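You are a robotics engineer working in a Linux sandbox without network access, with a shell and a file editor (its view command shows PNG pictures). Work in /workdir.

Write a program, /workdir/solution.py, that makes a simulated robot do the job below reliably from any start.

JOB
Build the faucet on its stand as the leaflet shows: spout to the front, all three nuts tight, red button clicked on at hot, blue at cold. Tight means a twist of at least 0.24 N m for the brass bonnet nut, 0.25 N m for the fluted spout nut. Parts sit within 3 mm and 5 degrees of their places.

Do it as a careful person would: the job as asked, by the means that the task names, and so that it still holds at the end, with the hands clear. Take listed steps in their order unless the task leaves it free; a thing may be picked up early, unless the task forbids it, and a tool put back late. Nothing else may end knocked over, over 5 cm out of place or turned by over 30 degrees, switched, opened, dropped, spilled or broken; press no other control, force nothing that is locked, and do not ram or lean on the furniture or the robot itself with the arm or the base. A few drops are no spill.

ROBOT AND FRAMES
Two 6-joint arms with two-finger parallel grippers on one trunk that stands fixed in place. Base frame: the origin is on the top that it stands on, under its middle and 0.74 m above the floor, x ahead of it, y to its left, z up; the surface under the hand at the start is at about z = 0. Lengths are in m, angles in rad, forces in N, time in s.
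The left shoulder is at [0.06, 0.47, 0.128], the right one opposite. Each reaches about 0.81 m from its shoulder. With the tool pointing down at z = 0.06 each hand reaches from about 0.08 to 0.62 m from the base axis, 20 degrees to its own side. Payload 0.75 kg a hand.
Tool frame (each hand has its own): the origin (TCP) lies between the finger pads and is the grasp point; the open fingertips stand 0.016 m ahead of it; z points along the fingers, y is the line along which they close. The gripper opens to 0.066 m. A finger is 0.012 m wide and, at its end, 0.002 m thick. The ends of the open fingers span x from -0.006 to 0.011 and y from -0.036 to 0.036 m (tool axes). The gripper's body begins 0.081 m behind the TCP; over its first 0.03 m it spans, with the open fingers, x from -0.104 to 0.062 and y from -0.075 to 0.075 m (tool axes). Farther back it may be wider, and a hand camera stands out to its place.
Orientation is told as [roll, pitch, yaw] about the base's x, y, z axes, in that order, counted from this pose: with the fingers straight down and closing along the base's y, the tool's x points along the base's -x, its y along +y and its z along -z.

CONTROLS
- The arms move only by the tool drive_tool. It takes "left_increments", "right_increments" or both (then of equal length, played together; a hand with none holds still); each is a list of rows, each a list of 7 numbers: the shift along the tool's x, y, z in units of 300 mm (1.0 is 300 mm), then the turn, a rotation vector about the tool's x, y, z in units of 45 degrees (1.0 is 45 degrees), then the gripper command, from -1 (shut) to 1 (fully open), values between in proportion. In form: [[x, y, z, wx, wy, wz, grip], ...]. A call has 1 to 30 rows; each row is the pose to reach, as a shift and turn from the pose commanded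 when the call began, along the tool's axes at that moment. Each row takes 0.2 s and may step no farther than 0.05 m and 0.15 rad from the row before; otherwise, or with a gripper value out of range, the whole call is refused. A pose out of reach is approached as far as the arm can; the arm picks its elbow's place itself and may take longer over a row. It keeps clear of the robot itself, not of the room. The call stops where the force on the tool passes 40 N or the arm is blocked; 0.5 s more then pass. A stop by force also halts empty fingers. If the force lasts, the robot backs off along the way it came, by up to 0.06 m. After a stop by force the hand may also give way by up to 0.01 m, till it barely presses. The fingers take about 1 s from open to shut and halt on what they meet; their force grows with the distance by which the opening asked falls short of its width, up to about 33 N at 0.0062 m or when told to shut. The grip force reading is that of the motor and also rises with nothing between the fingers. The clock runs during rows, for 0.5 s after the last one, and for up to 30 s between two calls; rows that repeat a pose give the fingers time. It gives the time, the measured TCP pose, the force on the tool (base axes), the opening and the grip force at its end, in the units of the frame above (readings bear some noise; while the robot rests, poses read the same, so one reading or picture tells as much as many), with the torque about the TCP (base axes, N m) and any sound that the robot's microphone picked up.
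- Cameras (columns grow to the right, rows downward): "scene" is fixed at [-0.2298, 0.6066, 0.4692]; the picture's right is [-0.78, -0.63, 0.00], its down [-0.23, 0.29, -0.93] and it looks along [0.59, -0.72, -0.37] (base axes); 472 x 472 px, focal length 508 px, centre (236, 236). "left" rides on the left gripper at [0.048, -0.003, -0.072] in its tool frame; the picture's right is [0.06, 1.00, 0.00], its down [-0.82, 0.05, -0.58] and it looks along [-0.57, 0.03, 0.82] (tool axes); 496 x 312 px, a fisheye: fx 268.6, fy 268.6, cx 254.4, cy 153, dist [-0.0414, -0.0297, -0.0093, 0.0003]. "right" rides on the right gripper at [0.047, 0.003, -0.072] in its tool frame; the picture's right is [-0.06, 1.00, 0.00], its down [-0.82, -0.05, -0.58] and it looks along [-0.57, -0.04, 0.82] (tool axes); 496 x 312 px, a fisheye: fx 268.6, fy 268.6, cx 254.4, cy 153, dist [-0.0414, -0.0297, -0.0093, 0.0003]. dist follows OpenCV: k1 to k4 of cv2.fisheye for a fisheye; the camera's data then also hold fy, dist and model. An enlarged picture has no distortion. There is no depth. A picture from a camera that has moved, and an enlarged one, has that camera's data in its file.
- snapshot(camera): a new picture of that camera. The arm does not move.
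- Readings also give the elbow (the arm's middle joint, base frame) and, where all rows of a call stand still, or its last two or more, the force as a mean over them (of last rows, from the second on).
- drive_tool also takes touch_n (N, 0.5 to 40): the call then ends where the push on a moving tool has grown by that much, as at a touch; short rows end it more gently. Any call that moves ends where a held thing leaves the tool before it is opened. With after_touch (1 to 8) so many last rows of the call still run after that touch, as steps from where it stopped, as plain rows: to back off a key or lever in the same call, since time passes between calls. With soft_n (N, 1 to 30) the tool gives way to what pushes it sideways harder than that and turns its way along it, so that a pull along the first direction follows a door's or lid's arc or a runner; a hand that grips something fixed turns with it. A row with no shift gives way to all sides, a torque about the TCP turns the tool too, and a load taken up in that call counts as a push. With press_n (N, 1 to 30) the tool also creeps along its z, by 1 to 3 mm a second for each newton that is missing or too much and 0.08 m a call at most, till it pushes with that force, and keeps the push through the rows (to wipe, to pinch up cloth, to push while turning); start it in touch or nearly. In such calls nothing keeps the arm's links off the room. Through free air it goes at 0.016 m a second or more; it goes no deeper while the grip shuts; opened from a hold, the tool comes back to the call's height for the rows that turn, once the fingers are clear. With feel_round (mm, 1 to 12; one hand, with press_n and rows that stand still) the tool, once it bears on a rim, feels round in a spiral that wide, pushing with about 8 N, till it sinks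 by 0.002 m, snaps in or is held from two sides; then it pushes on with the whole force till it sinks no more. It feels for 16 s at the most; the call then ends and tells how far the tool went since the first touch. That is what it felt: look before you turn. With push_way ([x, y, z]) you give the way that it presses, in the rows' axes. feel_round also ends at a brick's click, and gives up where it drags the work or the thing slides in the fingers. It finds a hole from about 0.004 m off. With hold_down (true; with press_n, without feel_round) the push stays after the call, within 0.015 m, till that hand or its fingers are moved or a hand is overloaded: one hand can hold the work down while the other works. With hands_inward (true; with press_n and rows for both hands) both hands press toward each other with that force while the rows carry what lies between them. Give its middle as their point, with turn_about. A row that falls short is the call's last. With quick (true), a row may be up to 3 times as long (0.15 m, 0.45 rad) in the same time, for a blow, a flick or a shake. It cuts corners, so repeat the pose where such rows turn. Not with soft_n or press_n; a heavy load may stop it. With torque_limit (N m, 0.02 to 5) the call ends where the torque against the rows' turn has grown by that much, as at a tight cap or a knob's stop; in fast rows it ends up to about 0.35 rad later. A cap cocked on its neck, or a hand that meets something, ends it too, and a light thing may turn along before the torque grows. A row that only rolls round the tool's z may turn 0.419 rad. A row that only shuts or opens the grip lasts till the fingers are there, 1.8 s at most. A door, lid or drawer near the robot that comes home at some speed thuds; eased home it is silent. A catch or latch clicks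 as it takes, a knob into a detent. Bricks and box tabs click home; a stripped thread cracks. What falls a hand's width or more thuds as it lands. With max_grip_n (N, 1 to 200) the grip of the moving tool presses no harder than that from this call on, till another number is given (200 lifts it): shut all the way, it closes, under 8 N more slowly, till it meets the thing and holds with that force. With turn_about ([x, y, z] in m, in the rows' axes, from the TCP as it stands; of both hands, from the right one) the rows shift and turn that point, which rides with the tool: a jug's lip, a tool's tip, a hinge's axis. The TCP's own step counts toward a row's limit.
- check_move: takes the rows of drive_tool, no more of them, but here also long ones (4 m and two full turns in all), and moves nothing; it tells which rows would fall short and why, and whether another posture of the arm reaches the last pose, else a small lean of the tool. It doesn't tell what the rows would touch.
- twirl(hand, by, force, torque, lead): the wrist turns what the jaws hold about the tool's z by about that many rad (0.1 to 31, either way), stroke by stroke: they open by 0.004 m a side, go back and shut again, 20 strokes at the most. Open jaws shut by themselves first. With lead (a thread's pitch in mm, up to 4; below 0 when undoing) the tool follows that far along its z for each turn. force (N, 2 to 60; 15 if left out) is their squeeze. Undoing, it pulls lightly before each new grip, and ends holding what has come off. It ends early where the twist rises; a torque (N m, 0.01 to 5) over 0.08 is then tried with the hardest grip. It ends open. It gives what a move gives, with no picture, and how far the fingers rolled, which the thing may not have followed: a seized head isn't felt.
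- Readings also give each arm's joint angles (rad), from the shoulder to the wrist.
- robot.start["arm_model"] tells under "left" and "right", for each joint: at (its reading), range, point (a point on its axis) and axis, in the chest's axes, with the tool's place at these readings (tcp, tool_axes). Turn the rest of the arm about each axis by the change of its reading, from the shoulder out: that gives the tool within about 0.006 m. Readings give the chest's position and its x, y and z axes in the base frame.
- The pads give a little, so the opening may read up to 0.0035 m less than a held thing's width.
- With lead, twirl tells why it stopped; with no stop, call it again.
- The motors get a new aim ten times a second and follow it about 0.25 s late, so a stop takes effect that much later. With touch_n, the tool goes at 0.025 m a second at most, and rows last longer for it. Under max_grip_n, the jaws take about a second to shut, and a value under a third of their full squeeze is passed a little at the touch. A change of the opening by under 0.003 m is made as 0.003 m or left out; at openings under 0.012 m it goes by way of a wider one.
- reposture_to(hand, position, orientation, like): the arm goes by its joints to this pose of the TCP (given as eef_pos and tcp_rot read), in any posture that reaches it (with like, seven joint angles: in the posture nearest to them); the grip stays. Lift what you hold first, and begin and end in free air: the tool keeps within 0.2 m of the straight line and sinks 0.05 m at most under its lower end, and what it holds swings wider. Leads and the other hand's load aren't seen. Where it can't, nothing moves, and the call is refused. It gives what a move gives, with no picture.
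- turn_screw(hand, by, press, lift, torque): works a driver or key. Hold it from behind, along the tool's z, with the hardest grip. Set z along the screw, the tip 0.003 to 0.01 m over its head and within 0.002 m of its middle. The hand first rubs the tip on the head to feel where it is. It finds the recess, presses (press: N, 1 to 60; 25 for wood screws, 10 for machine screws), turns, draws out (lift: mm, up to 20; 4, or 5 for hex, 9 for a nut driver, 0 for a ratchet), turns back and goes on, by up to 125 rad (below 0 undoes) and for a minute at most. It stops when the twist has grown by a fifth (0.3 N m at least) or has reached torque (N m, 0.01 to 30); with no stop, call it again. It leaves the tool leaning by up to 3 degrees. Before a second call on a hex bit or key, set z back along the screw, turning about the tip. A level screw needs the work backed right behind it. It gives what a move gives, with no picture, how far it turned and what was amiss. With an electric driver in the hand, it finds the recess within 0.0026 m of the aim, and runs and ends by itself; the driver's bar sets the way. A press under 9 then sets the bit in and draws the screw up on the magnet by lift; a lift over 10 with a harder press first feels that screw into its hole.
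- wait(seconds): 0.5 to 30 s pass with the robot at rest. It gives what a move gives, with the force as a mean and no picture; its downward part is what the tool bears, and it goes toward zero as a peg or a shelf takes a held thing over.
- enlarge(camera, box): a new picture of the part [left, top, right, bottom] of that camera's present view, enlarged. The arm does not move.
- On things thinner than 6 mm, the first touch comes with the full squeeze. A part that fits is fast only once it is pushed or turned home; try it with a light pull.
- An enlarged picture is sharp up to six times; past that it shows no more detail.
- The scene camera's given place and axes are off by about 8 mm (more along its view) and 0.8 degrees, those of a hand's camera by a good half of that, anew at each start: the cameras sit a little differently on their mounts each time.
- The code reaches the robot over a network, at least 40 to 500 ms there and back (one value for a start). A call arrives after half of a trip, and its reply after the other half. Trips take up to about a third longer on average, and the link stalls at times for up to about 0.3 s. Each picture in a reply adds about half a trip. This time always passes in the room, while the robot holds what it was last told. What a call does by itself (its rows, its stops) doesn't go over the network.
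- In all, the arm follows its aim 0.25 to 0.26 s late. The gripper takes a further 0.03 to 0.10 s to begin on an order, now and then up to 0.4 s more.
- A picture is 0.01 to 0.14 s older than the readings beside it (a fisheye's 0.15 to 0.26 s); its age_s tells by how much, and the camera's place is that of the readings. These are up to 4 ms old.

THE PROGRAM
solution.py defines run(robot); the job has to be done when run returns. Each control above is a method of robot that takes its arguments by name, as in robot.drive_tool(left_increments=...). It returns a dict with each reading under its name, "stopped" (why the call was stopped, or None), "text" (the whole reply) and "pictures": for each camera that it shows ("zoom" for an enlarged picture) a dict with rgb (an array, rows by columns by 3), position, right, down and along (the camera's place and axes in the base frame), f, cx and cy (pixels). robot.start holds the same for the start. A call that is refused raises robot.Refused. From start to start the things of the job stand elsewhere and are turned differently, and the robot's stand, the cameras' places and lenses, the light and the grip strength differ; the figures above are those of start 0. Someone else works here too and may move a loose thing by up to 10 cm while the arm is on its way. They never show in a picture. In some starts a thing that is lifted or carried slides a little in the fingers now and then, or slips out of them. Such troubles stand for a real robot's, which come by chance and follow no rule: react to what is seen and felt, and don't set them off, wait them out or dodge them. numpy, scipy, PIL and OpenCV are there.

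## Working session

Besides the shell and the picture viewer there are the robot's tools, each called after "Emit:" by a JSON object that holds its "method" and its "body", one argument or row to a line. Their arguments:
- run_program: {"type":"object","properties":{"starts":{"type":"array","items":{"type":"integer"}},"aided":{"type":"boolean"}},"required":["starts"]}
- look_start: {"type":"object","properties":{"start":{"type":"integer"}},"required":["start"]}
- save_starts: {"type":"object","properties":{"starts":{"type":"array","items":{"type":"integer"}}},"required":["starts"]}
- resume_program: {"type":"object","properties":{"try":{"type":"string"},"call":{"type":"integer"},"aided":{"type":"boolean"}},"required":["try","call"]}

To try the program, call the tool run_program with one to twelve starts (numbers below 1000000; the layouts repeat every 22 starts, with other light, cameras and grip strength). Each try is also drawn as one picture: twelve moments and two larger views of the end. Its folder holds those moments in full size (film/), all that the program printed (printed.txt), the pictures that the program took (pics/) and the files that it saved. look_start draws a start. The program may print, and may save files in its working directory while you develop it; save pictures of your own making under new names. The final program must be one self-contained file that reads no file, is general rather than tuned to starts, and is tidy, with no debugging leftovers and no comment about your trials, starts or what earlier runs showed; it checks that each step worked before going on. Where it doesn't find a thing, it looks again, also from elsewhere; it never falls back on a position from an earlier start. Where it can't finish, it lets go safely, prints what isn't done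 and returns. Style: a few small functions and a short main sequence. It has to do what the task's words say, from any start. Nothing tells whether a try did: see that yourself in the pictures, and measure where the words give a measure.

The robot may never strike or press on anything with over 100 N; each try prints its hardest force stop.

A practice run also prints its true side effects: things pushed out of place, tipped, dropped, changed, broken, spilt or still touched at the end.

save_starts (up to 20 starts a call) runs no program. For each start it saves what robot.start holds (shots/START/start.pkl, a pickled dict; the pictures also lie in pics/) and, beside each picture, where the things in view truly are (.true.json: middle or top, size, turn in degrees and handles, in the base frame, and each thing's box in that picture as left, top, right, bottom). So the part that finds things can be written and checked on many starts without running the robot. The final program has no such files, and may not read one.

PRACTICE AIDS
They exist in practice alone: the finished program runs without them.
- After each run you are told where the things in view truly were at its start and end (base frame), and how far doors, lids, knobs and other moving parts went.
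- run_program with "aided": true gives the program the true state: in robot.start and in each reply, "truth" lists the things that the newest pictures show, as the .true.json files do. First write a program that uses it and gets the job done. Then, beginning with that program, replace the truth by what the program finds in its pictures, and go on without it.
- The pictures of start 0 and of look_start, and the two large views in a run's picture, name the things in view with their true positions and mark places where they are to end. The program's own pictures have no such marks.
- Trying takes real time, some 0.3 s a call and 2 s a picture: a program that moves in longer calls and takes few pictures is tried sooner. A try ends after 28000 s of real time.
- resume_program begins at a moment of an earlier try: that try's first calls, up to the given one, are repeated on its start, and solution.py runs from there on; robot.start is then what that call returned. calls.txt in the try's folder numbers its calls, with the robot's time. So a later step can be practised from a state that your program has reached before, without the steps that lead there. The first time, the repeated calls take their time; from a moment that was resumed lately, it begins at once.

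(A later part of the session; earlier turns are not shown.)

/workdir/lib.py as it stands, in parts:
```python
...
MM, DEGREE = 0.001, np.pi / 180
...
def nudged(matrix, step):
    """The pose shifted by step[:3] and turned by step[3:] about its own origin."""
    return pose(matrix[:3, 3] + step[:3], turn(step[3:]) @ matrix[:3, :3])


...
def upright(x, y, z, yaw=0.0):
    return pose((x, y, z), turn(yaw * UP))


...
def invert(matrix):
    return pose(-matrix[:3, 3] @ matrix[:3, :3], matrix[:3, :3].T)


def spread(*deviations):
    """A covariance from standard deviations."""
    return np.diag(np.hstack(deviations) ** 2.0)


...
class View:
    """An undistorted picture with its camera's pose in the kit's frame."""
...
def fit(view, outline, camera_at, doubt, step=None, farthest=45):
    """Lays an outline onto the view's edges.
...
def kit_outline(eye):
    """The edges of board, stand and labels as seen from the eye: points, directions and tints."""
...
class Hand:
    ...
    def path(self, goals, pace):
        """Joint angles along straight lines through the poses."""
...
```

```bash
cd /workdir; cat sh.sh; ./sh.sh 058_start54 3 1 'o029' >/dev/null; ls runs/058_start54/ | grep -E '^[ko]0(29|30)'; grep -E 'found div' runs/058_start{44,45,46,47,49,51,54}/dev.log | cut -c1-150 | awk -F: '{c[$1]++; if (c[$1]<4) print}'
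```

```text
#!/bin/bash
# usage: sh.sh run cols scale  -> montage of the overlays and wide pictures of a run
cd /workdir; d=$(ls -d runs/$1* | tail -1)
python3 - "$d" "${2:-4}" "${3:-0.7}" "${4:-}" <<'P'
import sys,glob,os,re
from PIL import Image, ImageDraw
d,cols,s,pat=sys.argv[1],int(sys.argv[2]),float(sys.argv[3]),sys.argv[4]
ims=[]
for f in sorted(glob.glob(d+'/k*.png')):
    if pat and not re.search(pat,os.path.basename(f)): continue
    o=d+'/o'+os.path.basename(f)[1:-4]+'.jpg'
    m=Image.open(o) if os.path.exists(o) else Image.open(f).rotate(180)
    m=m.convert('RGB').resize((int(m.width*s),int(m.height*s)),Image.LANCZOS); ImageDraw.Draw(m).text((3,3),os.path.basename(f),fill=(255,255,0)); ims.append(m)
w=max(m.width for m in ims); h=max(m.height for m in ims); cols=min(cols,len(ims))
W=Image.new('RGB',(w*cols,h*((len(ims)+cols-1)//cols)))
for i,m in enumerate(ims): W.paste(m,(w*(i%cols),h*(i//cols)))
W.save('v/a.png'); print(len(ims),'pictures')
P
k029_prediverter.pkl
k029_prediverter.png
k030_wide.pkl
k030_wide.png
o029_prediverter.jpg
runs/058_start44/dev.log:   found diverter 0.40 (96.0 -250.0 12.0 y0 t0.0) 
runs/058_start44/dev.log:   found diverter 0.43 (-120.0 -8.0 0.0 y0 t0.0) 
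runs/058_start44/dev.log:   found diverter 0.22 (-112.0 -18.0 0.0 y0 t0.0) SPARE
runs/058_start45/dev.log:   found diverter 0.43 (92.0 -312.0 12.0 y0 t0.0) 
runs/058_start45/dev.log:   found diverter 0.17 (88.0 -308.0 18.5 y-20 t90.0) SPARE
runs/058_start45/dev.log:   found diverter 0.31 (-120.0 -8.0 6.5 y80 t90.0) 
runs/058_start46/dev.log:   found diverter 0.32 (192.0 -320.0 0.0 y0 t0.0) 
runs/058_start46/dev.log:   found diverter 0.43 (-120.0 -4.0 0.0 y0 t0.0) 
runs/058_start46/dev.log:   found diverter 0.20 (-112.0 -16.0 0.0 y0 t0.0) SPARE
runs/058_start47/dev.log:   found diverter 0.28 (98.0 -358.0 0.0 y0 t0.0) 
runs/058_start47/dev.log:   found diverter 0.28 (98.0 -358.0 0.0 y0 t0.0) 
runs/058_start49/dev.log:   found diverter 0.26 (188.0 -364.0 0.0 y0 t0.0) 
runs/058_start49/dev.log:   found diverter 0.27 (188.0 -364.0 0.0 y0 t0.0) 
runs/058_start49/dev.log:   found diverter 0.30 (188.0 -364.0 0.0 y0 t0.0) 
runs/058_start51/dev.log:   found diverter 0.27 (194.0 -318.0 0.0 y0 t0.0) 
runs/058_start54/dev.log:   found diverter 0.26 (194.0 -344.0 0.0 y0 t0.0) 
runs/058_start54/dev.log:   found diverter 0.29 (204.0 -326.0 6.5 y-20 t90.0) 
runs/058_start54/dev.log:   found diverter 0.28 (204.0 -326.0 6.5 y-20 t90.0) Traceback (most recent call last):
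  File "<stdin>", line 10, in <module>
ValueError: max() iterable argument is empty
```

```bash
cd /workdir; cat > mo <<'EOF'
#!/usr/bin/env python3
# mo cols size  RUNPREFIX:kNNN ...  -> v/a.png (raw picture beside overlay when suffix +)
import sys,glob,os
from PIL import Image, ImageDraw
cols,size=int(sys.argv[1]),int(sys.argv[2]); ims=[]
for a in sys.argv[3:]:
    r,k=a.split(':'); d=sorted(glob.glob('/workdir/runs/'+r+'*'))[-1]
    for kk in k.split(','):
        f=glob.glob(d+'/k'+kk.rstrip('+r')+'_*.png')[0]; o=d+'/o'+os.path.basename(f)[1:-4]+'.jpg'
        l=[Image.open(f).rotate(180)] if kk[-1] in '+r' or not os.path.exists(o) else []
        if os.path.exists(o) and kk[-1]!='r': l.append(Image.open(o))
        for m in l:
            s=size/max(m.size); m=m.convert('RGB').resize((int(m.width*s),int(m.height*s)),Image.LANCZOS); ImageDraw.Draw(m).text((3,3),r[-2:]+' '+os.path.basename(f)[:-4],fill=(255,255,0)); ims.append(m)
w=max(m.width for m in ims); h=max(m.height for m in ims); cols=min(cols,len(ims))
W=Image.new('RGB',(w*cols,h*((len(ims)+cols-1)//cols)))
for i,m in enumerate(ims): W.paste(m,(w*(i%cols),h*(i//cols)))
W.save('/workdir/v/a.png')
EOF
chmod +x mo; ./mo 4 300 058_start54:029+ 058_start47:103+ 058_start53:087+ 058_start51:072+ 058_start51:075+ 058_start44:030+
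```

```text
(no output)
```

View /workdir/v/a.png

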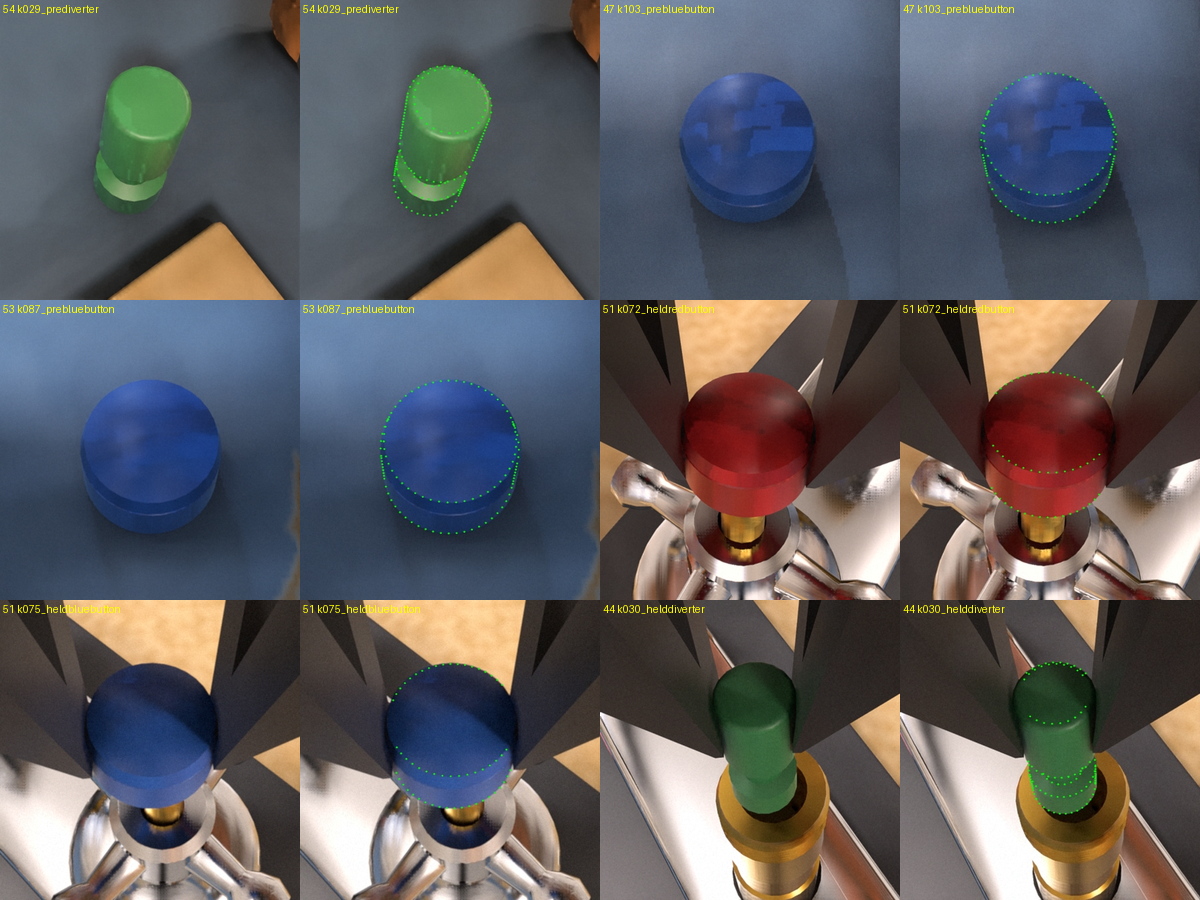

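```bash
cd /workdir; cat tr; ./tr 058_start54 575 592 | cut -c1-150; ./st 058_start48 13 34 170; ./st 058_start46 14 22 170; ./st 058_start46 15 22 170
```

```text
#!/bin/bash
# tr RUN from to
d=$(ls -d /workdir/runs/$1* | tail -1); awk -v a=$2 -v b=$3 '{n=substr($1,2)+0; if(n>=a&&n<=b)print}' $d/trace.log | sed 's/\. / /g; s/\.\]/]/g; s/  */ /g; s/\[ /[/g'
#575 l rows 27 (-57.9 391.1 259.2 h-27 l1) F [5 -5 5] w 46.1/46.0 lag [-10 15 -12 -11 -4 -42] bias [1 5 1 5 -0 -3] dq [-349 -954 683 -4 269 -1825]
#576 r rows 22 (195.7 -326.9 69.3 h-29 l0) F [1 -0 4] w 66.1/66.0 lag [-8 -15 33 -17 -11 23] bias [29 -19 3 -13 15 49] dq [167 910 -357 -11 -546 1193]
#579 r rows 1 (196.2 -325.9 68.1 h-29 l0) F [1 -1 4] w 27.0/27.0 lag [-9 -15 29 -17 -5 23] bias [9 -22 15 -14 2 34] dq [1 1 3 0 -6 -0]
#580 r rows 2 (196.0 -326.0 67.8 h-29 l0) F [0 -1 5] w 27.0/27.0 lag [-8 -16 29 -19 -6 23] bias [9 -22 15 -14 2 34] dq [-1 1 0 1 1 -0]
#581 r rows 10 (195.6 -335.1 60.0 h-29 l0) F [0 0 3] w 27.0/27.0 lag [-15 -15 36 -19 -17 21] bias [9 -22 15 -14 2 34] dq [-20 6 19 -0 -25 -20]
#582 r rows 8 (200.8 -344.9 50.6 h-30 l1) F [4 -2 17] w 27.5/27.0 lag [-1 2 46 -15 -18 24] bias [2 -23 21 -15 -6 31] dq [-21 9 21 -6 -58 -6]
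#583 r rows 5 (200.8 -346.2 49.5 h-30 l1) F [2 -4 19] w 28.1/27.0 lag [3 14 46 -3 -18 25] bias [2 -11 25 -14 -11 30] dq [-1 0 3 -5 -5 -2]
#584 r rows 5 (193.6 -338.6 30.3 h-29 l1) F [1 0 5] w 27.0/27.0 lag [-6 -12 36 -20 -15 31] bias [1 1 27 -10 -13 27] dq [11 37 12 21 -6 -8]
#585 r rows 5 (192.0 -341.1 33.7 h-30 l1) F [9 1 -4] w 27.0/27.0 lag [-10 -48 28 -25 -7 29] bias [-0 -13 28 -16 -10 32] dq [-3 -13 8 -6 1 14]
#586 r rows 5 (195.3 -342.6 38.3 h-30 l0) F [3 1 -5] w 27.0/27.0 lag [-11 -53 24 -19 -11 19] bias [-1 -22 27 -19 -10 32] dq [-1 -4 -11 -9 5 3]
#587 r rows 3 (195.7 -342.6 38.6 h-30 l0) F [12 2 -2] w 27.0/27.0 lag [-11 -53 36 -18 -12 19] bias [-3 -25 29 -18 -11 29] dq [-2 -3 3 5 -6 -3]
#588 r rows 3 (196.0 -343.4 41.1 h-30 l0) F [10 1 -4] w 27.0/27.0 lag [-11 -48 27 -22 -3 23] bias [-4 -27 29 -19 -9 28] dq [-1 -7 2 -2 -1 -5]
#589 r rows 3 (195.9 -344.1 40.2 h-30 l0) F [-7 -1 2] w 27.0/27.0 lag [-11 -13 20 -16 -2 23] bias [-5 -25 28 -19 -8 27] dq [-0 2 -0 -4 0 -0]
#590 r rows 1 (195.7 -344.2 39.1 h-30 l0) F [-9 -2 1] w 0.0/0.0 lag [-11 -17 22 -17 -4 24] bias [-6 -24 27 -17 -6 27] dq [-1 4 -2 1 3 -1]
#591 r rows 2 (195.8 -344.1 39.2 h-30 l0) F [-7 -1 0] w 0.0/0.0 lag [-11 -17 23 -17 -5 24] bias [-6 -24 27 -17 -6 27] dq [0 0 -1 0 0 0]
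#592 r rows 3 (194.6 -343.3 39.2 h-30 l0) F [-2 -1 -2] w 0.0/0.0 lag [-8 -30 25 -19 -9 27] bias [-6 -24 27 -17 -6 27] dq [1 -1 2 2 3 -1]
== STEP 13 dome y=102 call 943 t=1602 11:26:06 cpu 46 rss 420
 plan dome left 4.8 (26.2 210.0 38.9 h-0 l8) -> (0.1 101.4 82.9 h-60 l8)
 pre dome k045 (26.6 208.0 12.0 y-0 t0.0) moved [0.6 -2. 0. 0. 0. -0. ] c 0.45 TRUE d[-0.6 0. -0. ] z12 y0 t0
 reach [0.4 -1.2 -0.3 -0.1 -0.1 -0.2] [0.9 -1.3 4.9]
 shut [0.4 -0.9 -1. ] w 49.0 f 31.0
 lifted w 49.0
 held dome k046 (-0.3 100.3 130.6 y-60 t0.4) moved [-0.3 0.1 0. 0. 0. 0. ] c 0.47 TRUE d[-0.5 -0.2 0.4] z131 y-60 t0
 over [0.7 -1. 69.7 -0.2 -0. -0.1] headroom 75
 sink 4 65.6/1 60.3/4 53.6/3 .. 44.4/3 39.1/4 33.4/10 33.5/10 33.4/17 [1.5 -0.5] [10.5 -14.1]
 wiggle 1.2 [0.9 -0.2 33.3]
 sink 4 33.4/10 33.4/17 [1.3 -1.2] [9.5 -12.1]
 wiggle 2.2 [0.8 -1.1 33.1]
 sink 4 33.3/12 33.3/16 [1.7 -2.5] [9.2 -12.6]
 wiggle 3.2 [0.5 0.1 33.3]
 sink 4 33.2/13 33.2/8 [1.3 -1.6] [-0.2 -1.7]
 wiggle 4.2 [0. 0. 33.1]
 sink 4 33.5/14 33.4/7 [0.8 -1. ] [-2.7 3.2]
 TROUBLE the dome does not go on
 sink 4 10.5/4 7.1/5 3.7/4 0.4/5 -0.2/9 -0.3/19 [0.3 -3.8] [1.7 -4.5]
 laid (-134.6 146.1 -0.3 y-60 t0.3)
 #993 drive_tool: stopped in row 21 (left hand): the held thing left the tool
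 TROUBLE the left hand was stopped: stopped in row 21 (left hand): the held thing left the tool
 sink 4 24.0/3 20.6/4 19.1/4 17.3/4 14.2/4 7.8/3 -0.1/4 -2.5/4 [-0.6 0.3] [3.4 -6.6]
 proud -2.5
 plan dome left 3.5 (-243.9 203.8 26.9 h-75 l8) -> (0.1 101.4 82.9 h-60 l8)
 pre dome k061 (-249.2 201.7 -0.0 y-0 t0.0) moved [-5.2 -2.3 -0. 0. -0. -0. ] c 0.26 TRUE d[-5.8 7.3 0. ] z0 y235 t180
 reach [0.6 -0.5 -0.4 -0.1 -0.2 -0.3] [-0.1 2.8 3.7]
 shut [0. -0.2 -1.3] w 47.6 f 30.8
 lifted w 47.6
 held dome k062 (1.5 101.4 126.1 y14 t0.9) moved [2.2 0.3 -0. -0. -0. 0. ] c 0.32 TRUE d[-6.9 7.6 -0.1] z126 y250 t179
 over [-0.4 -0. 68.3 0.1 0.7 -0.2] headroom 75
 sink 4 65.8/6 65.8/-1 65.7/8 [0.3 -0.5] [10.7 -13.1]
 wiggle 1.2 [-0.2 0.2 65.7]
 sink 4 65.8/8 65.9/11 [0. -0.8] [13.8 -18.4]
== STEP 14 handle y=102 call 1088 t=2150 11:42:47 cpu 66 rss 410
 plan handle left 3.9 (-111.8 216.0 21.9 h3 l8) -> (0.1 101.5 115.9 h-45 l8)
 pre handle k064 (-112.4 217.1 0.0 y45 t0.0) moved [-0.4 1.1 0. 0. -0. -3.3] c 0.36 TRUE d[-0.6 -0.1 -0. ] z0 y135 t0
 #1098 drive_tool: stopped in row 5 (left hand): the force on the tool passed its limit at 41 N
 TROUBLE the left hand was stopped: stopped in row 5 (left hand): the force on the tool passed its limit at 41 N
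 plan handle left 3.9 (-111.8 216.0 21.9 h3 l8) -> (0.1 101.5 115.9 h-45 l8)
 pre handle k079 (-112.3 216.2 0.0 y45 t0.0) moved [-0.3 0.2 0. -0. -0. -2.9] c 0.37 TRUE d[0.3 0.8 -0. ] z0 y135 t0
 reach [0. -0.5 0.5 -0.1 -0.1 0.2] [0.6 -1.3 5.2]
 shut [-1.2 -0.5 -0.5] w 23.6 f 27.9
 lifted w 23.6
 held handle k080 (0.4 101.5 126.4 y-0 t0.7) moved [-0.9 0.8 0. 0. 0. -0. ] c 0.29 TRUE d[-1.5 0.5 0.6] z126 y90 t1
 over [0. -1.2 32.8 0.3 0.2 -0.2] headroom 37
 sink 4 26.6/4 16.3/2 10.9/4 4.0/3 -0.0/10 0.1/3 0.1/8 [0.2 -1. ] [-1.8 3.8]
 set handle k081 (-0.0 101.6 95.5 y-0 t0.0) moved [-0. -0. 1.5 -0. -0. -0.4] c 0.28 TRUE d[-1. -0.6 -1.5] z94 y90 t0
== STEP 15 handle y=-102 call 1160 t=2308 11:47:06 cpu 74 rss 410
 plan handle right 1.6 (47.8 -323.3 33.0 h21 l0) -> (1.3 -100.3 115.0 h45 l0)
 pre handle k082 (46.1 -324.3 12.0 y63 t0.0) moved [0.1 -0.3 -0. -0. -0. -2.9] c 0.32 TRUE d[-1.1 0.3 0. ] z12 y243 t0
 reach [-1.4 2.4 -0. 0.4 0.2 0.3] [13.1 3.2 -1.6]
 shut [-1.7 1.5 0.4] w 23.2 f 28.3
 lifted w 23.0
 held handle k083 (-4.8 -105.8 134.4 y91 t0.6) moved [-0.2 -0.4 0. 0. -0. 1. ] c 0.33 TRUE d[-2.2 0.8 -0.4] z133 y-89 t1
 over [-3.2 -3. 32.6 -0.2 -0.4 -0.1] headroom 37
 sink 4 29.3/1 28.3/11 28.2/17 [-2.3 -2.3] [2.5 2.9]
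 wiggle 1.2 [-2.6 -2.6 28.4]
 sink 12 28.3/12 28.2/11 28.2/20 28.1/21 [-2.4 -2.6] [0. -0.8]
 wiggle 2.2 [-1.8 -2.3 28.3]
 sink 12 28.2/9 28.2/13 28.1/23 28.1/21 [-1.7 -2.3] [0.3 -0.5]
 wiggle 3.2 [-1.2 -3. 28.4]
 sink 12 28.3/7 28.3/15 28.2/23 28.2/22 [-1.2 -2.9] [3.4 1.5]
 wiggle 4.2 [-2.2 -3. 28.2]
 sink 12 28.1/15 28.0/17 28.0/22 28.0/22 [-1.9 -2.8] [-0.3 -1.1]
 TROUBLE the handle does not go on
 sink 4 8.3/3 5.9/4 4.3/4 2.3/4 0.4/5 0.2/14 0.1/19 [0.2 -4.7] [-1.8 -0.7]
 laid (-134.7 -154.7 0.1 y90 t0.4)
 sink 12 15.4/6 12.6/5 10.9/5 .. 6.0/5 3.1/6 1.2/5 -1.2/5 -2.9/6 [0.2 0.2] [1.7 1.4]
 proud -2.9
```

```bash
cd /workdir; grep -l feel_round *.py src*/*.py old/* 2>/dev/null | head; cat > t10.py <<'EOF'
import sys, glob, pickle, lib
from lib import *
def load(f):
    d = pickle.load(open(f[:-4] + '.pkl', 'rb')); rgb = cv2.imread(f)[..., ::-1]
    v = View(dict(rgb=rgb, f=d['f'], cx=d['centre'][0] + .5, cy=d['centre'][1] + .5), d['camera'])
    v.clear = np.unpackbits(d['clear'])[:v.clear.size].reshape(v.clear.shape); return v
def stand_outline(eye):
    p, a, t = kit_outline(eye); k = p[:, 2] > 0.03
    return p[k], a[k], t[k]
def board_outline(eye):
    p, a, t = kit_outline(eye); k = p[:, 2] < 0.03
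    return p[k], a[k], t[k]
if __name__ == '__main__':
  for r in sys.argv[1:]:
    fs = sorted(glob.glob('runs/' + r + '/k*_wide.png'))
    for i in sorted({0, 14, 28, len(fs) - 14}):
        if i >= len(fs): continue
        H, b = np.zeros((3, 3)), np.zeros(3)
        out = []
        for f in fs[i:i + 14]:
            v = load(f); D = spread([2 * MM] * 3, [0.005] * 3)
            s1, I1, sh1 = fit(v, board_outline, lambda m: nudged(v.camera, m), D)
            s2, I2, sh2 = fit(v, stand_outline, lambda m: nudged(v.camera, m), D)
            if min(sh1, sh2) < 0.4: continue
            c1 = nudged(v.camera, s1)
            s, I, sh = fit(v, stand_outline, lambda m: invert(upright(m[0], m[1], 0, m[2])) @ c1, spread(3 * MM, 3 * MM, 0.02))
            H += I; b += I @ s; out.append(s[:2] * 1000)
        print(r, os.path.basename(fs[i]), 'stand on board', (np.linalg.solve(H, b) * [1000, 1000, 57.3]).round(2), len(out))
EOF
python3 t10.py 058_start48 058_start44 058_start49 058_start55 058_start52 058_start47
```

```text
058_start48 k001_wide.png stand on board [ 0.02 -0.69  0.05] 12
058_start48 k047_wide.png stand on board [-2.51 -0.63  0.27] 12
058_start48 k063_wide.png stand on board [-2.51 -0.75  0.26] 12
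058_start48 k196_wide.png stand on board [-2.38 -0.56  0.24] 12
058_start44 k001_wide.png stand on board [ 0.09 -0.42  0.01] 12
058_start44 k031_wide.png stand on board [-0.05 -0.32 -0.04] 12
058_start44 k056_wide.png stand on board [-0.04 -0.35 -0.04] 12
058_start44 k294_wide.png stand on board [-0.12 -0.12 -0.05] 11
058_start49 k001_wide.png stand on board [ 0.03 -0.24  0.02] 12
058_start49 k016_wide.png stand on board [ 0.   -0.22  0.02] 12
058_start49 k038_wide.png stand on board [ 0.02 -0.18  0.02] 12
058_start49 k708_wide.png stand on board [-0.29 -0.37 -0.04] 12
058_start55 k001_wide.png stand on board [ 0.14 -0.37  0.02] 12
058_start55 k049_wide.png stand on board [-0.14 -0.01  0.02] 12
058_start55 k074_wide.png stand on board [-0.13 -0.13  0.  ] 12
058_start55 k206_wide.png stand on board [-0.33 -0.22 -0.04] 12
058_start52 k001_wide.png stand on board [ 0.05 -0.14  0.02] 12
058_start47 k001_wide.png stand on board [ 0.01 -0.19  0.04] 12
058_start47 k016_wide.png stand on board [ 0.01 -0.24  0.04] 12
058_start47 k064_wide.png stand on board [-0.06 -0.16 -0.  ] 12
058_start47 k179_wide.png stand on board [-0.09 -0.15 -0.01] 12
```

```bash
cd /workdir; grep -E 'force on the tool passed' runs/058*/dev.log | grep '#' | sed 's/runs.058_start//; s/.dev.log: */ /; s/drive_tool: stopped in//; s/the force on the tool passed its limit at//; s/(the readings.*//' | tr '\n' ';'; echo; ./tr 058_start46 1094 1098; echo; for a in "47 0" "51 0" "53 0"; do set -- $a; for n in $(grep -E 'force on the tool passed' runs/058_start$1/dev.log | grep -oE '#[0-9]+' | tr -d '#' | head -2); do grep -B2 "#$n " runs/058_start$1/dev.log | head -2 | cut -c1-120; ./tr 058_start$1 $((n-2)) $n; done; done
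```

```text
44 #204  row 2 (right hand):  40 N ;44 #260  row 2 (left hand):  41 N ;45 #326  row 2 (left hand):  40 N ;45 #1605  row 5 (left hand):  41 N ;45 #1678  row 8 (right hand):  52 N ;46 #268  row 2 (left hand):  40 N ;46 #1098  row 5 (left hand):  41 N ;47 #1024  row 8 (left hand):  50 N ;47 #1096  row 8 (right hand):  52 N ;48 #279  row 2 (left hand):  40 N ;48 #1948  row 6 (right hand):  40 N ;50 #220  row 2 (left hand):  40 N ;50 #285  row 2 (left hand):  40 N ;50 #732  row 2 (right hand):  40 N ;50 #2722  row 20 (right hand):  40 N ;51 #198  row 2 (left hand):  40 N ;51 #370  row 2 (right hand):  41 N ;51 #1160  row 5 (right hand):  60 N ;53 #1086  row 6 (right hand):  45 N ;55 #212  row 2 (left hand):  40 N ;55 #282  row 2 (left hand):  40 N ;55 #1574  row 1 (left hand):  45 N ;55 #1631  row 5 (right hand):  42 N ;
#1094 l rows 6 (-112.1 213.9 42.9 h0 l8) F [0 -1 5] w 30.1/30.0 lag [-14 16 16 7 -14 -41] bias [-5 11 -4 1 -2 -25] dq [-9 13 15 2 -32 -61]
#1095 l rows 8 (-112.2 212.5 30.3 h0 l8) F [-3 -0 24] w 31.1/30.0 lag [-16 31 25 -2 -30 -39] bias [-7 10 -0 3 -6 -29] dq [-0 22 17 -1 -47 6]
#1096 l rows 5 (-112.1 212.3 30.3 h0 l9) F [-5 0 31] w 31.3/30.0 lag [-18 45 23 -2 -27 -43] bias [-9 19 6 1 -17 -30] dq [0 -5 8 -2 -13 3]
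#1097 l rows 5 (-112.1 212.0 30.2 h0 l9) F [-8 6 36] w 31.7/30.0 lag [-20 57 24 3 -30 -47] bias [-10 31 7 1 -21 -32] dq [1 0 1 -2 -2 2]
#1098 l rows 5 (-112.0 212.6 30.6 h0 l9) F [-1 2 6] w 30.6/30.0 lag [-21 70 24 5 -34 -50] bias [-12 43 8 1 -25 -35] dq [-1 -2 1 -0 2 -1]

  plan handle left 5.6 (-117.4 312.6 22.1 h-63 l6) -> (-136.3 148.7 21.0 h-135 l0)
   pre handle k063 (-117.3 312.8 1.1 y72 t6.3) moved [-1.3 -1.2 -0.  -0.   0.  -0.1] c 0.30 TRUE d[ 0.4  0.  -0.1] z-3 y
#1022 l rows 2 (-123.4 308.2 54.1 h-64 l7) F [0 0 3] w 30.0/30.0 lag [-25 14 7 2 -7 -52] bias [-10 6 -6 1 -1 -35] dq [0 -1 1 -0 0 1]
#1023 l rows 6 (-121.7 308.0 44.2 h-63 l6) F [-1 -0 6] w 30.0/30.0 lag [-30 12 9 7 -8 -56] bias [-10 6 -6 1 -1 -35] dq [-7 29 10 -2 -36 -0]
#1024 l rows 8 (-121.5 307.0 31.5 h-63 l7) F [-2 3 -0] w 30.0/30.0 lag [-32 40 20 -6 -35 -54] bias [-14 4 -3 3 -2 -40] dq [-3 30 22 -2 -62 14]
  plan handle right 0.7 (41.3 -299.3 33.0 h-45 l0) -> (1.3 -100.3 115.0 h45 l0)
   pre handle k081 (40.2 -298.4 12.0 y-0 t0.0) moved [ 0.2 -0.4 -0.  -0.  -0.  -0.2] c 0.30 TRUE d[-1.2  0.4  0. ] z12 y
#1094 r rows 2 (42.5 -292.0 63.1 h-44 l1) F [-2 -1 1] w 30.0/30.0 lag [9 -23 38 -16 -10 53] bias [25 -24 19 -16 2 62] dq [1 1 -1 -1 2 1]
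#1095 r rows 7 (42.3 -294.7 54.8 h-45 l0) F [1 1 4] w 30.0/30.0 lag [6 -18 35 -13 -5 51] bias [25 -24 19 -16 2 62] dq [-11 8 24 4 -43 -8]
#1096 r rows 8 (42.9 -293.1 48.4 h-45 l0) F [-3 -1 3] w 30.2/30.0 lag [-3 18 57 -13 -55 46] bias [21 -25 22 -16 0 60] dq [4 13 11 1 -32 3]
   sink 32 15.1/9 15.1/13 15.0/17 .. 14.9/14 14.7/31 14.7/20 14.6/28 14.5/36 [-0.8 -0.9] [ 4.6 -7. ]
   wiggle 2.2 [ 0.2 -0.3 14.9]
#196 l rows 2 (-1.0 102.1 116.9 h-60 l8) F [7 -12 30] w 6.7/0.0 lag [-1 61 23 -2 10 -1] bias [-0 -1 -4 -2 0 0] dq [0 0 -0 -0 -0 0]
#197 l rows 2 (-1.1 102.1 116.8 h-60 l8) F [-2 3 25] w 6.7/0.0 lag [-1 73 27 -2 12 1] bias [-0 -1 -4 -2 0 0] dq [0 -0 1 0 -1 -2]
#198 l rows 2 (-0.6 102.7 117.4 h-60 l8) F [-4 5 -3] w 6.7/0.0 lag [-0 85 32 -2 12 -0] bias [-0 -1 -4 -2 0 0] dq [-1 -1 -0 -0 1 1]
   wiggle 1.2 [ 1.8 -0.1 30.7]
   sink 32 30.8/11 30.6/15 28.3/15 .. 6.0/14 2.6/15 -0.4/15 -1.9/15 -4.5/15 [ 1.3 -0.1] [3.9 3.4]
#368 r rows 2 (1.9 -100.3 97.5 h45 l1) F [-4 -2 29] w 13.0/13.0 lag [3 51 26 -8 -5 1] bias [2 -13 6 -6 -6 -1] dq [-0 -0 0 -0 -0 -0]
#369 r rows 2 (1.9 -100.3 97.6 h45 l1) F [-4 -3 32] w 13.0/13.0 lag [3 60 30 -9 -6 1] bias [2 -13 6 -6 -6 -1] dq [0 -0 -0 -0 0 0]
#370 r rows 2 (1.9 -100.2 97.3 h45 l1) F [-2 -3 -1] w 13.0/13.0 lag [3 68 33 -9 -5 0] bias [2 -13 6 -6 -6 -1] dq [0 1 0 0 -1 0]
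  plan handle right 0.4 (57.6 -307.0 33.0 h-33 l0) -> (1.3 -100.3 115.0 h45 l0)
   pre handle k065 (56.9 -305.6 12.0 y13 t0.0) moved [ 0.9  0.4  0.  -0.  -0.   1.2] c 0.31 TRUE d[-1.9 -0.4 -0. ] z12 y
#1084 r rows 7 (58.5 -300.3 56.3 h-32 l0) F [2 1 5] w 30.0/30.0 lag [-10 44 65 -21 -35 27] bias [6 33 49 -18 -24 37] dq [-7 15 14 6 -32 -21]
#1085 r rows 9 (58.1 -299.5 48.2 h-31 l1) F [-4 3 33] w 31.0/30.0 lag [-16 77 69 -27 -56 33] bias [3 34 52 -21 -28 37] dq [3 4 25 -1 -45 -6]
#1086 r rows 7 (58.1 -299.8 48.4 h-31 l1) F [-3 -0 4] w 30.4/30.0 lag [-19 100 70 -27 -68 30] bias [-0 53 57 -23 -44 38] dq [-0 -3 4 -1 -5 5]
```

```bash
cd /workdir; ./st 058_start44 10 22 150; ./st 058_start50 8 30 150; ./st 058_start55 10 40 150 | grep -v 'cannot be'; ./st 058_start49 8 16 150; ./st 058_start49 3 24 150
```

```text
== STEP 10 seal ring y=0 call 887 t=1440 11:17:06 cpu 62 rss 431
 plan seal ring right 1.9 (151.0 -317.6 33.0 h-60 l0) -> (0.9 1.6 130.5 h60 l0)
 pre seal ring k053 (150.8 -315.8 20.0 y-0 t0.0) moved [0.8 0.2 0. -0. 0. -0. ] c 0.47 TRUE d[-0.8 0.8 -0. ] z20 y0 t0
 reach [0.4 0.1 -0.7 -0.1 -0. -0.2] [10.8 1.5 -2. ]
 shut [-0.4 -0.2 -1.5] w 38.4 f 0.0
 lifted w 38.4
 slid? -0.01 -> 0.08 [-1.2 -0.6 -10.5]
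 held seal ring k054 (149.6 -315.5 59.2 y0 t0.3) moved [-0.7 0.1 0. -0. -0. -0. ] c -0.01 TRUE d[-12.6 -13.5 -11.2] z22 y18 t83
 pre seal ring k055 (152.5 -316.8 20.0 y10 t0.0) moved [1.7 -1. -0. -0. 0. 0. ] c 0.16 TRUE d[-24.5 -24.2 10. ] z5 y26 t82
 TROUBLE the seal ring is not where it was
 #914 drive_tool: heard: thud
 TROUBLE no seal ring is to be seen
 TROUBLE no seal ring is to be seen
 TROUBLE no seal ring is to be seen
 TROUBLE no seal ring is to be seen
 TROUBLE no seal ring is to be seen
 TROUBLE no seal ring is to be seen
 STEP FAILED Trouble('the seal ring could not be fitted') 
== STEP 8 seal ring y=0 call 715 t=1199 11:09:11 cpu 52 rss 437
 plan seal ring right 4.2 (150.0 -244.1 33.0 h90 l0) -> (1.0 1.6 130.5 h60 l0)
 pre seal ring k047 (151.2 -245.2 20.0 y-0 t0.0) moved [1.2 0.8 0. 0. -0. -0. ] c 0.40 TRUE d[-1.2 0.2 -0. ] z20 y0 t0
 reach [0.4 0.4 -0. 0. 0. 0.1] [7. 3.1 -4.5]
 #732 drive_tool: stopped in row 2 (right hand): the force on the tool passed its limit at 40 N
 shut [-0.1 0.6 3.3] w 38.5 f 0.1
 lifted w 38.5
 held seal ring k048 (143.0 -253.1 58.1 y-3 t0.7) moved [-0.6 -0.2 -0. -0. -0. 0. ] c 0.10 TRUE d[1.9 10.1 -36.1] z9 y1 t33
 pre seal ring k049 (152.0 -242.9 20.0 y10 t0.0) moved [0.8 2.4 0. -0. 0. -0. ] c 0.17 TRUE d[-7. -0.1 2. ] z9 y1 t33
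 TROUBLE the seal ring is not where it was
 plan seal ring right 3.0 (144.2 -244.0 33.9 h-0 l8) -> (0.1 0.2 131.4 h60 l8)
 pre seal ring k064 (144.1 -244.0 20.0 y0 t0.0) moved [0.1 -0. -0. 0. 0. 0. ] c 0.23 TRUE d[0.9 1. 2. ] z9 y1 t33
 reach [0.2 0.1 0. -0.1 0.1 -0. ] [2. 0.2 5.5]
 shut [0.4 0.3 -1.6] w 38.9 f 1.4
 lifted w 38.9
 held seal ring k065 (142.8 -244.2 56.6 y-0 t0.1) moved [-0.1 -0.2 0. -0. -0. 0. ] c 0.18 TRUE d[0.2 1.2 2.4] z45 y2 t33
 held seal ring k066 (-0.8 0.4 133.0 y60 t0.8) moved [-0.3 -0. 0. 0. 0. 0. ] c 0.13 TRUE d[-0.2 1.6 1. ] z121 y62 t33
 TROUBLE the seal ring is not in the fingers
 sink 4 67.2/2 65.0/5 62.2/5 60.7/5 53.8/4 51.7/7 51.0/9 [0.7 0.6] [0.2 0.9]
 wiggle 1.2 [1.1 0.7 50.2]
 sink 4 50.0/7 49.2/15 [1.3 1.6] [3.5 6.3]
 proud 49.2
 sink 4 69.1/4 66.1/5 65.0/7 64.8/14 [0.4 0.4] [-0.7 -0.3]
 wiggle 1.2 [-1.3 0.3 59.8]
 sink 4 58.9/13 58.4/14 [-1.4 1.3] [-1.4 3. ]
 proud 58.4
 sink 4 66.5/4 65.3/5 64.7/12 [0.8 0.1] [1.9 2.7]
 wiggle 1.2 [1.4 -0.5 64. ]
 sink 4 63.8/12 63.7/14 [1.5 -0.4] [1.4 0.1]
 proud 63.7
== STEP 10 seal ring y=0 call 796 t=1423 11:19:07 cpu 40 rss 406
 plan seal ring right 1.6 (153.0 -317.6 33.0 h-60 l0) -> (1.3 1.3 130.5 h45 l0)
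 pre seal ring k037 (151.1 -316.0 20.0 y0 t0.0) moved [-0.9 -0. -0. 0. -0. 0. ] c 0.38 TRUE d[-1.1 1. 0. ] z20 y0 t0
 reach [1. 0.6 -0.2 0. 0. -0.2] [12.3 1.8 -0.8]
 shut [-0.2 -0.4 -0.1] w 39.1 f 0.8
 lifted w 39.0
 slid? 0.02 -> 0.14 [-0.6 0.1 -11.9]
 held seal ring k038 (149.2 -316.1 47.4 y-0 t1.6) moved [0.3 -0.6 -0. -0. -0. 0. ] c 0.02 TRUE d[-5.3 -0.9 -25.4] z9 y5 t33
 pre seal ring k039 (152.6 -317.8 20.0 y10 t0.0) moved [1.4 -1.7 0. -0. -0. -0. ] c 0.19 TRUE d[-8.6 0.7 2. ] z9 y5 t33
 reach [1.2 -0.2 -0.2 -0.1 -0. 0. ] [-2.2 -1.2 3.1]
 shut [1.1 -1.5 -0.2] w 39.3 f 0.8
 lifted w 39.0
 slid? -0.04 -> 0.06 [-0.5 0.2 -14.7]
 held seal ring k040 (150.4 -318.4 58.3 y10 t0.2) moved [-1.7 -0.2 -0. 0. -0. -0. ] c -0.04 TRUE d[-4.5 -0.7 -36.3] z7 y5 t34
 pre seal ring k041 (153.1 -317.1 20.0 y20 t0.0) moved [0.6 0.6 0. -0. -0. -0. ] c 0.19 TRUE d[-7.1 -1.9 2. ] z7 y5 t34
 reach [-0.2 -0.1 0.4 -0. 0. 0.1] [3. -0.4 3.1]
 shut [-0.6 -0.9 -0.4] w 39.1 f 0.2
 lifted w 39.0
 slid? -0.05 -> 0.00 [-1.7 0.4 -11.6]
 held seal ring k042 (153.4 -318.4 60.3 y19 t0.3) moved [-0.6 0.2 -0. 0. -0. 0. ] c -0.05 TRUE d[-7.4 -0.6 -38.3] z7 y5 t33
 pre seal ring k043 (152.4 -317.6 20.0 y30 t0.0) moved [-0.7 -0.5 0. -0. -0. -0. ] c 0.22 TRUE d[-6.4 -1.4 2. ] z7 y5 t33
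 reach [0.1 0.2 -1. 0.1 -0.1 -0. ] [15.8 1.6 -2.6]
 shut [-0.6 -0.4 0.7] w 38.0 f 0.0
 lifted w 38.0
 slid? -0.04 -> -0.03 [-0.2 2. -0.6]
 held seal ring k044 (153.8 -317.7 60.1 y30 t0.6) moved [0.9 -0.2 0. 0. 0. 0. ] c -0.04 TRUE d[-5.8 -2.3 -38.1] z9 y0 t33
 pre seal ring k045 (153.0 -317.4 20.0 y40 t0.0) moved [0.6 0.2 0. -0. -0. -0. ] c 0.21 TRUE d[-5. -2.6 2. ] z9 y0 t33
 reach [0.3 0.1 0. -0. -0.1 -0.3] [-6.6 -1. 1.4]
 shut [0.1 -0.5 -0.2] w 38.2 f 0.6
 lifted w 38.0
 slid? -0.03 -> -0.01 [-1.4 -1. -4.2]
 held seal ring k046 (152.4 -317.2 60.7 y40 t0.2) moved [0.2 0.7 0. -0. 0. -0. ] c -0.03 TRUE d[-4.4 -3.8 -38.7] z9 y-1 t33
 pre seal ring k047 (152.8 -317.7 20.0 y50 t0.0) moved [-0.1 -0.3 -0. 0. 0. 0. ] c 0.21 TRUE d[-4.8 -3.4 2. ] z9 y-1 t33
 reach [0.4 -0.1 0.7 0. -0.1 -0.3] [-3.7 -1. 2.5]
 shut [0.2 -0.1 0.2] w 38.0 f 0.1
 lifted w 38.0
 slid? -0.03 -> 0.04 [-1.1 0.2 -9.1]
 held seal ring k048 (151.7 -318.0 55.2 y50 t0.6) moved [-0.6 0.1 -0. 0. -0. -0. ] c -0.03 TRUE d[-2.7 -3. -33.2] z10 y-1 t33
 TROUBLE the seal ring does not come along
 plan seal ring right 3.8 (152.0 -322.1 33.0 h90 l0) -> (1.3 1.3 130.5 h45 l0)
== STEP 8 seal ring y=0 call 2020 t=5096 12:24:05 cpu 1077 rss 918
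 plan seal ring right 5.2 (150.0 -244.1 33.0 h90 l0) -> (1.3 1.3 130.5 h45 l0)
 pre seal ring k596 (151.1 -245.0 20.0 y0 t0.0) moved [1.1 1. -0. -0. -0. 0. ] c 0.41 TRUE d[-1.1 0. 0. ] z20 y0 t0
 reach [0.5 -0.4 -0.3 -0.1 -0.1 0.2] [6.4 1.3 1.5]
 shut [0.4 -0.6 -0.4] w 38.9 f 0.2
 lifted w 38.9
 held seal ring k597 (152.5 -244.4 42.7 y0 t1.7) moved [0.2 0.1 0. -0. 0. 0. ] c 0.34 TRUE d[-0.6 0.4 0.3] z42 y0 t2
 held seal ring k598 (-2.6 -4.4 129.8 y-45 t1.2) moved [-0. 0. 0. 0. 0. -0.] c 0.29 TRUE d[-1.4 0.3 0.2] z130 y-45 t1
 over [0.4 0.3 6.4 0.3 -0.2 -0. ] headroom 20
 sink 4 3.8/4 -1.0/4 -6.0/5 [-1.4 -1.5] [5.1 7.3]
 sink 4 65.4/5 60.6/4 57.1/4 52.8/4 47.5/10 47.4/8 47.2/11 [-0.4 -0.9] [-1.7 -2.3]
 wiggle 1.2 [-0.9 -1.6 46.3]
 sink 4 46.3/9 46.2/18 [-0.8 -1.5] [6.7 7.5]
 proud 46.2
 sink 4 70.8/5 66.5/4 64.8/4 64.5/8 64.1/15 [0.4 0.7] [10.8 11.6]
 wiggle 1.2 [0.7 1.4 63.9]
== STEP 3 gasket y=102 call 292 t=541 10:43:26 cpu 45 rss 424
 plan gasket left 3.2 (-43.9 251.9 35.3 h-45 l8) -> (0.1 101.4 100.9 h-60 l8)
 pre gasket k036 (-42.8 252.2 20.4 y-0 t0.0) moved [1.2 0.2 0. -0. -0. -0. ] c 0.30 TRUE d[-0.2 -0.2 0.3] z20 y0 t0
 reach [-0.3 -0.1 -0.3 -0.2 -0.2 0.3] [1.5 -0.2 3.1]
 shut [-0.6 0.4 -1.3] w 23.8 f 33.3
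 lifted w 23.8
 held gasket k037 (-0.2 98.6 134.0 y-15 t0.2) moved [0.1 0. 0. -0. -0. 0. ] c 0.21 TRUE d[0.2 0.4 -0.3] z134 y-15 t0
 over [1.1 1.4 36.9 0.4 -0.1 0.2] headroom 45
 sink 4 36.9/10 36.9/10 [1.3 1.5] [3.8 -4.4]
 wiggle 1.2 [1. 1. 36.6]
 #316 drive_tool: stopped in row 2 (left hand): the held thing left the tool
 TROUBLE the left hand was stopped: stopped in row 2 (left hand): the held thing left the tool
 sink 32 39.4/4 38.0/4 34.7/-4 .. 27.7/1 26.3/4 16.8/5 7.4/6 -2.2/4 [-1.4 1. ] [1.8 -3.4]
 proud -2.2
 plan gasket right 6.8 (-45.7 -252.0 35.9 h-0 l17) -> (-0.8 100.1 101.5 h60 l17)
 pre gasket k052 (-43.1 -252.4 20.4 y-0 t0.0) moved [0.9 -0.4 -0. 0. -0. -0. ] c 0.25 TRUE d[0.1 0.4 0.4] z20 y0 t0
 reach [0.9 0.3 0.1 -0. 0.1 -0.1] [4.4 3.8 -2.4]
 shut [1.4 0.3 0.3] w 23.8 f 32.8
 lifted w 23.8
 held gasket k053 (2.9 99.0 131.9 y60 t0.7) moved [-0.1 -0.3 -0. -0. 0. -0. ] c 0.21 TRUE d[0.1 0. -0.1] z131 y60 t1
 over [3.8 -2.3 42.9 -0.4 -0.6 -0.1] headroom 45
 sink 4 42.0/1 39.9/-0 37.0/11 37.1/2 [2.2 -1.6] [-1.7 -2.8]
 wiggle 1.2 [3.8 -1.2 36.9]
 #403 drive_tool: stopped in row 2 (right hand): the held thing left the tool
```

```bash
cd /workdir; ls -t *.py *.md *.txt 2>/dev/null | head -50 | tr '\n' ' '; grep -h -A2 '^seal_ring' src_bak1/d_*.py src_bak2/d_*.py | cut -c1-200; ls -d runs/0{3,4,5}* | sed 's/runs.//; s/_start.*//' | uniq -c | awk '{printf "%s:%s ", $2, $1}'; echo; ./tr 058_start50 729 733; ./mo 4 300 058_start44:053r,054r,055r 058_start55:038r,039r 058_start50:047r,049r,065r
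```

```text
t10.py solution.py lib.py full.py dev.py t9.py t8.py t4.py t7.py t6.py x6.py x5.py x4.py x3.py x2.py x1.py r.py t2.py t3.py fnd.py t1.py prof.py e5.py ex.py an1.py lagan6.py lagan5.py lagan4.py lagan3.py lagan2.py lagan.py e6.py e4.py e3.py ovl.py side.py plot.py e2.py ov.py e1.py st.py km2.py km.py ba2.py ba.py kin.py base.py mont.py seal_ring = Kind('seal ring', RING, BLACK, circle(16.5, 4, 8), 0.3, Grip(2, 13, 20.7, 16, shut=26, pitches=(0, 4, -4)), 2,
                 rests() + rests(height=8), Grip(-1, 52, 17, 48))
red_button = Kind('red button', BUTTON, RED, circle(4, 12), 0.35, Grip(3, 33, 19.6, 33), face=Grip(13.5, 0, 0, 0))
--
seal_ring = Kind('seal ring', RING, BLACK, circle(16.5, 4, 8), 0.3, Grip(2.3, 13, 20.7, 16, shut=26, pitches=(0, 4, -4)), face(4, 31), 2,
                 rests() + rests(height=8), carry=Grip(-1, 52, 27, 48, give=13))
red_button = Kind('red button', BUTTON, RED, circle(4, 12), 0.35, Grip(3, 33, 19.6, 33), face(13.5, 0))
030:1 031:1 032:1 033:1 034:1 035:2 036:1 037:1 038:1 039:1 040:1 041:1 042:1 043:1 044:4 045:1 046:2 047:1 048:2 049:1 050:1 051:12 052:12 053:3 054:5 055:3 056:8 057:10 058:12 
#729 r rows 3 (151.7 -243.0 32.8 h90 l0) F [10 3 -4] w 51.5/52.0 lag [-2 -40 27 -8 -4 31] bias [-5 -14 17 -5 -4 26] dq [3 -2 1 0 1 1]
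#730 r rows 3 (151.6 -243.0 33.0 h90 l0) F [7 3 -4] w 51.5/52.0 lag [-5 -40 27 -9 -8 31] bias [-5 -15 18 -5 -4 26] dq [0 -1 0 -0 0 0]
#731 r rows 1 (150.8 -242.2 34.3 h90 l0) F [9 4 -2] w 38.5/38.8 lag [-9 -35 24 -5 -7 28] bias [-5 -15 18 -6 -4 27] dq [4 -5 3 -4 -1 3]
#732 r rows 2 (151.1 -242.7 36.3 h90 l0) F [-4 -2 -1] w 38.5/38.8 lag [-8 -30 24 -4 -9 28] bias [-5 -15 18 -6 -4 27] dq [-1 -5 0 -0 2 1]
#733 r rows 18 (147.4 -246.1 50.2 h89 l1) F [-1 0 -8] w 38.5/38.8 lag [-4 -31 -5 1 2 -2] bias [-5 -15 18 -6 -4 27] dq [-2 -33 -2 -7 40 29]
```

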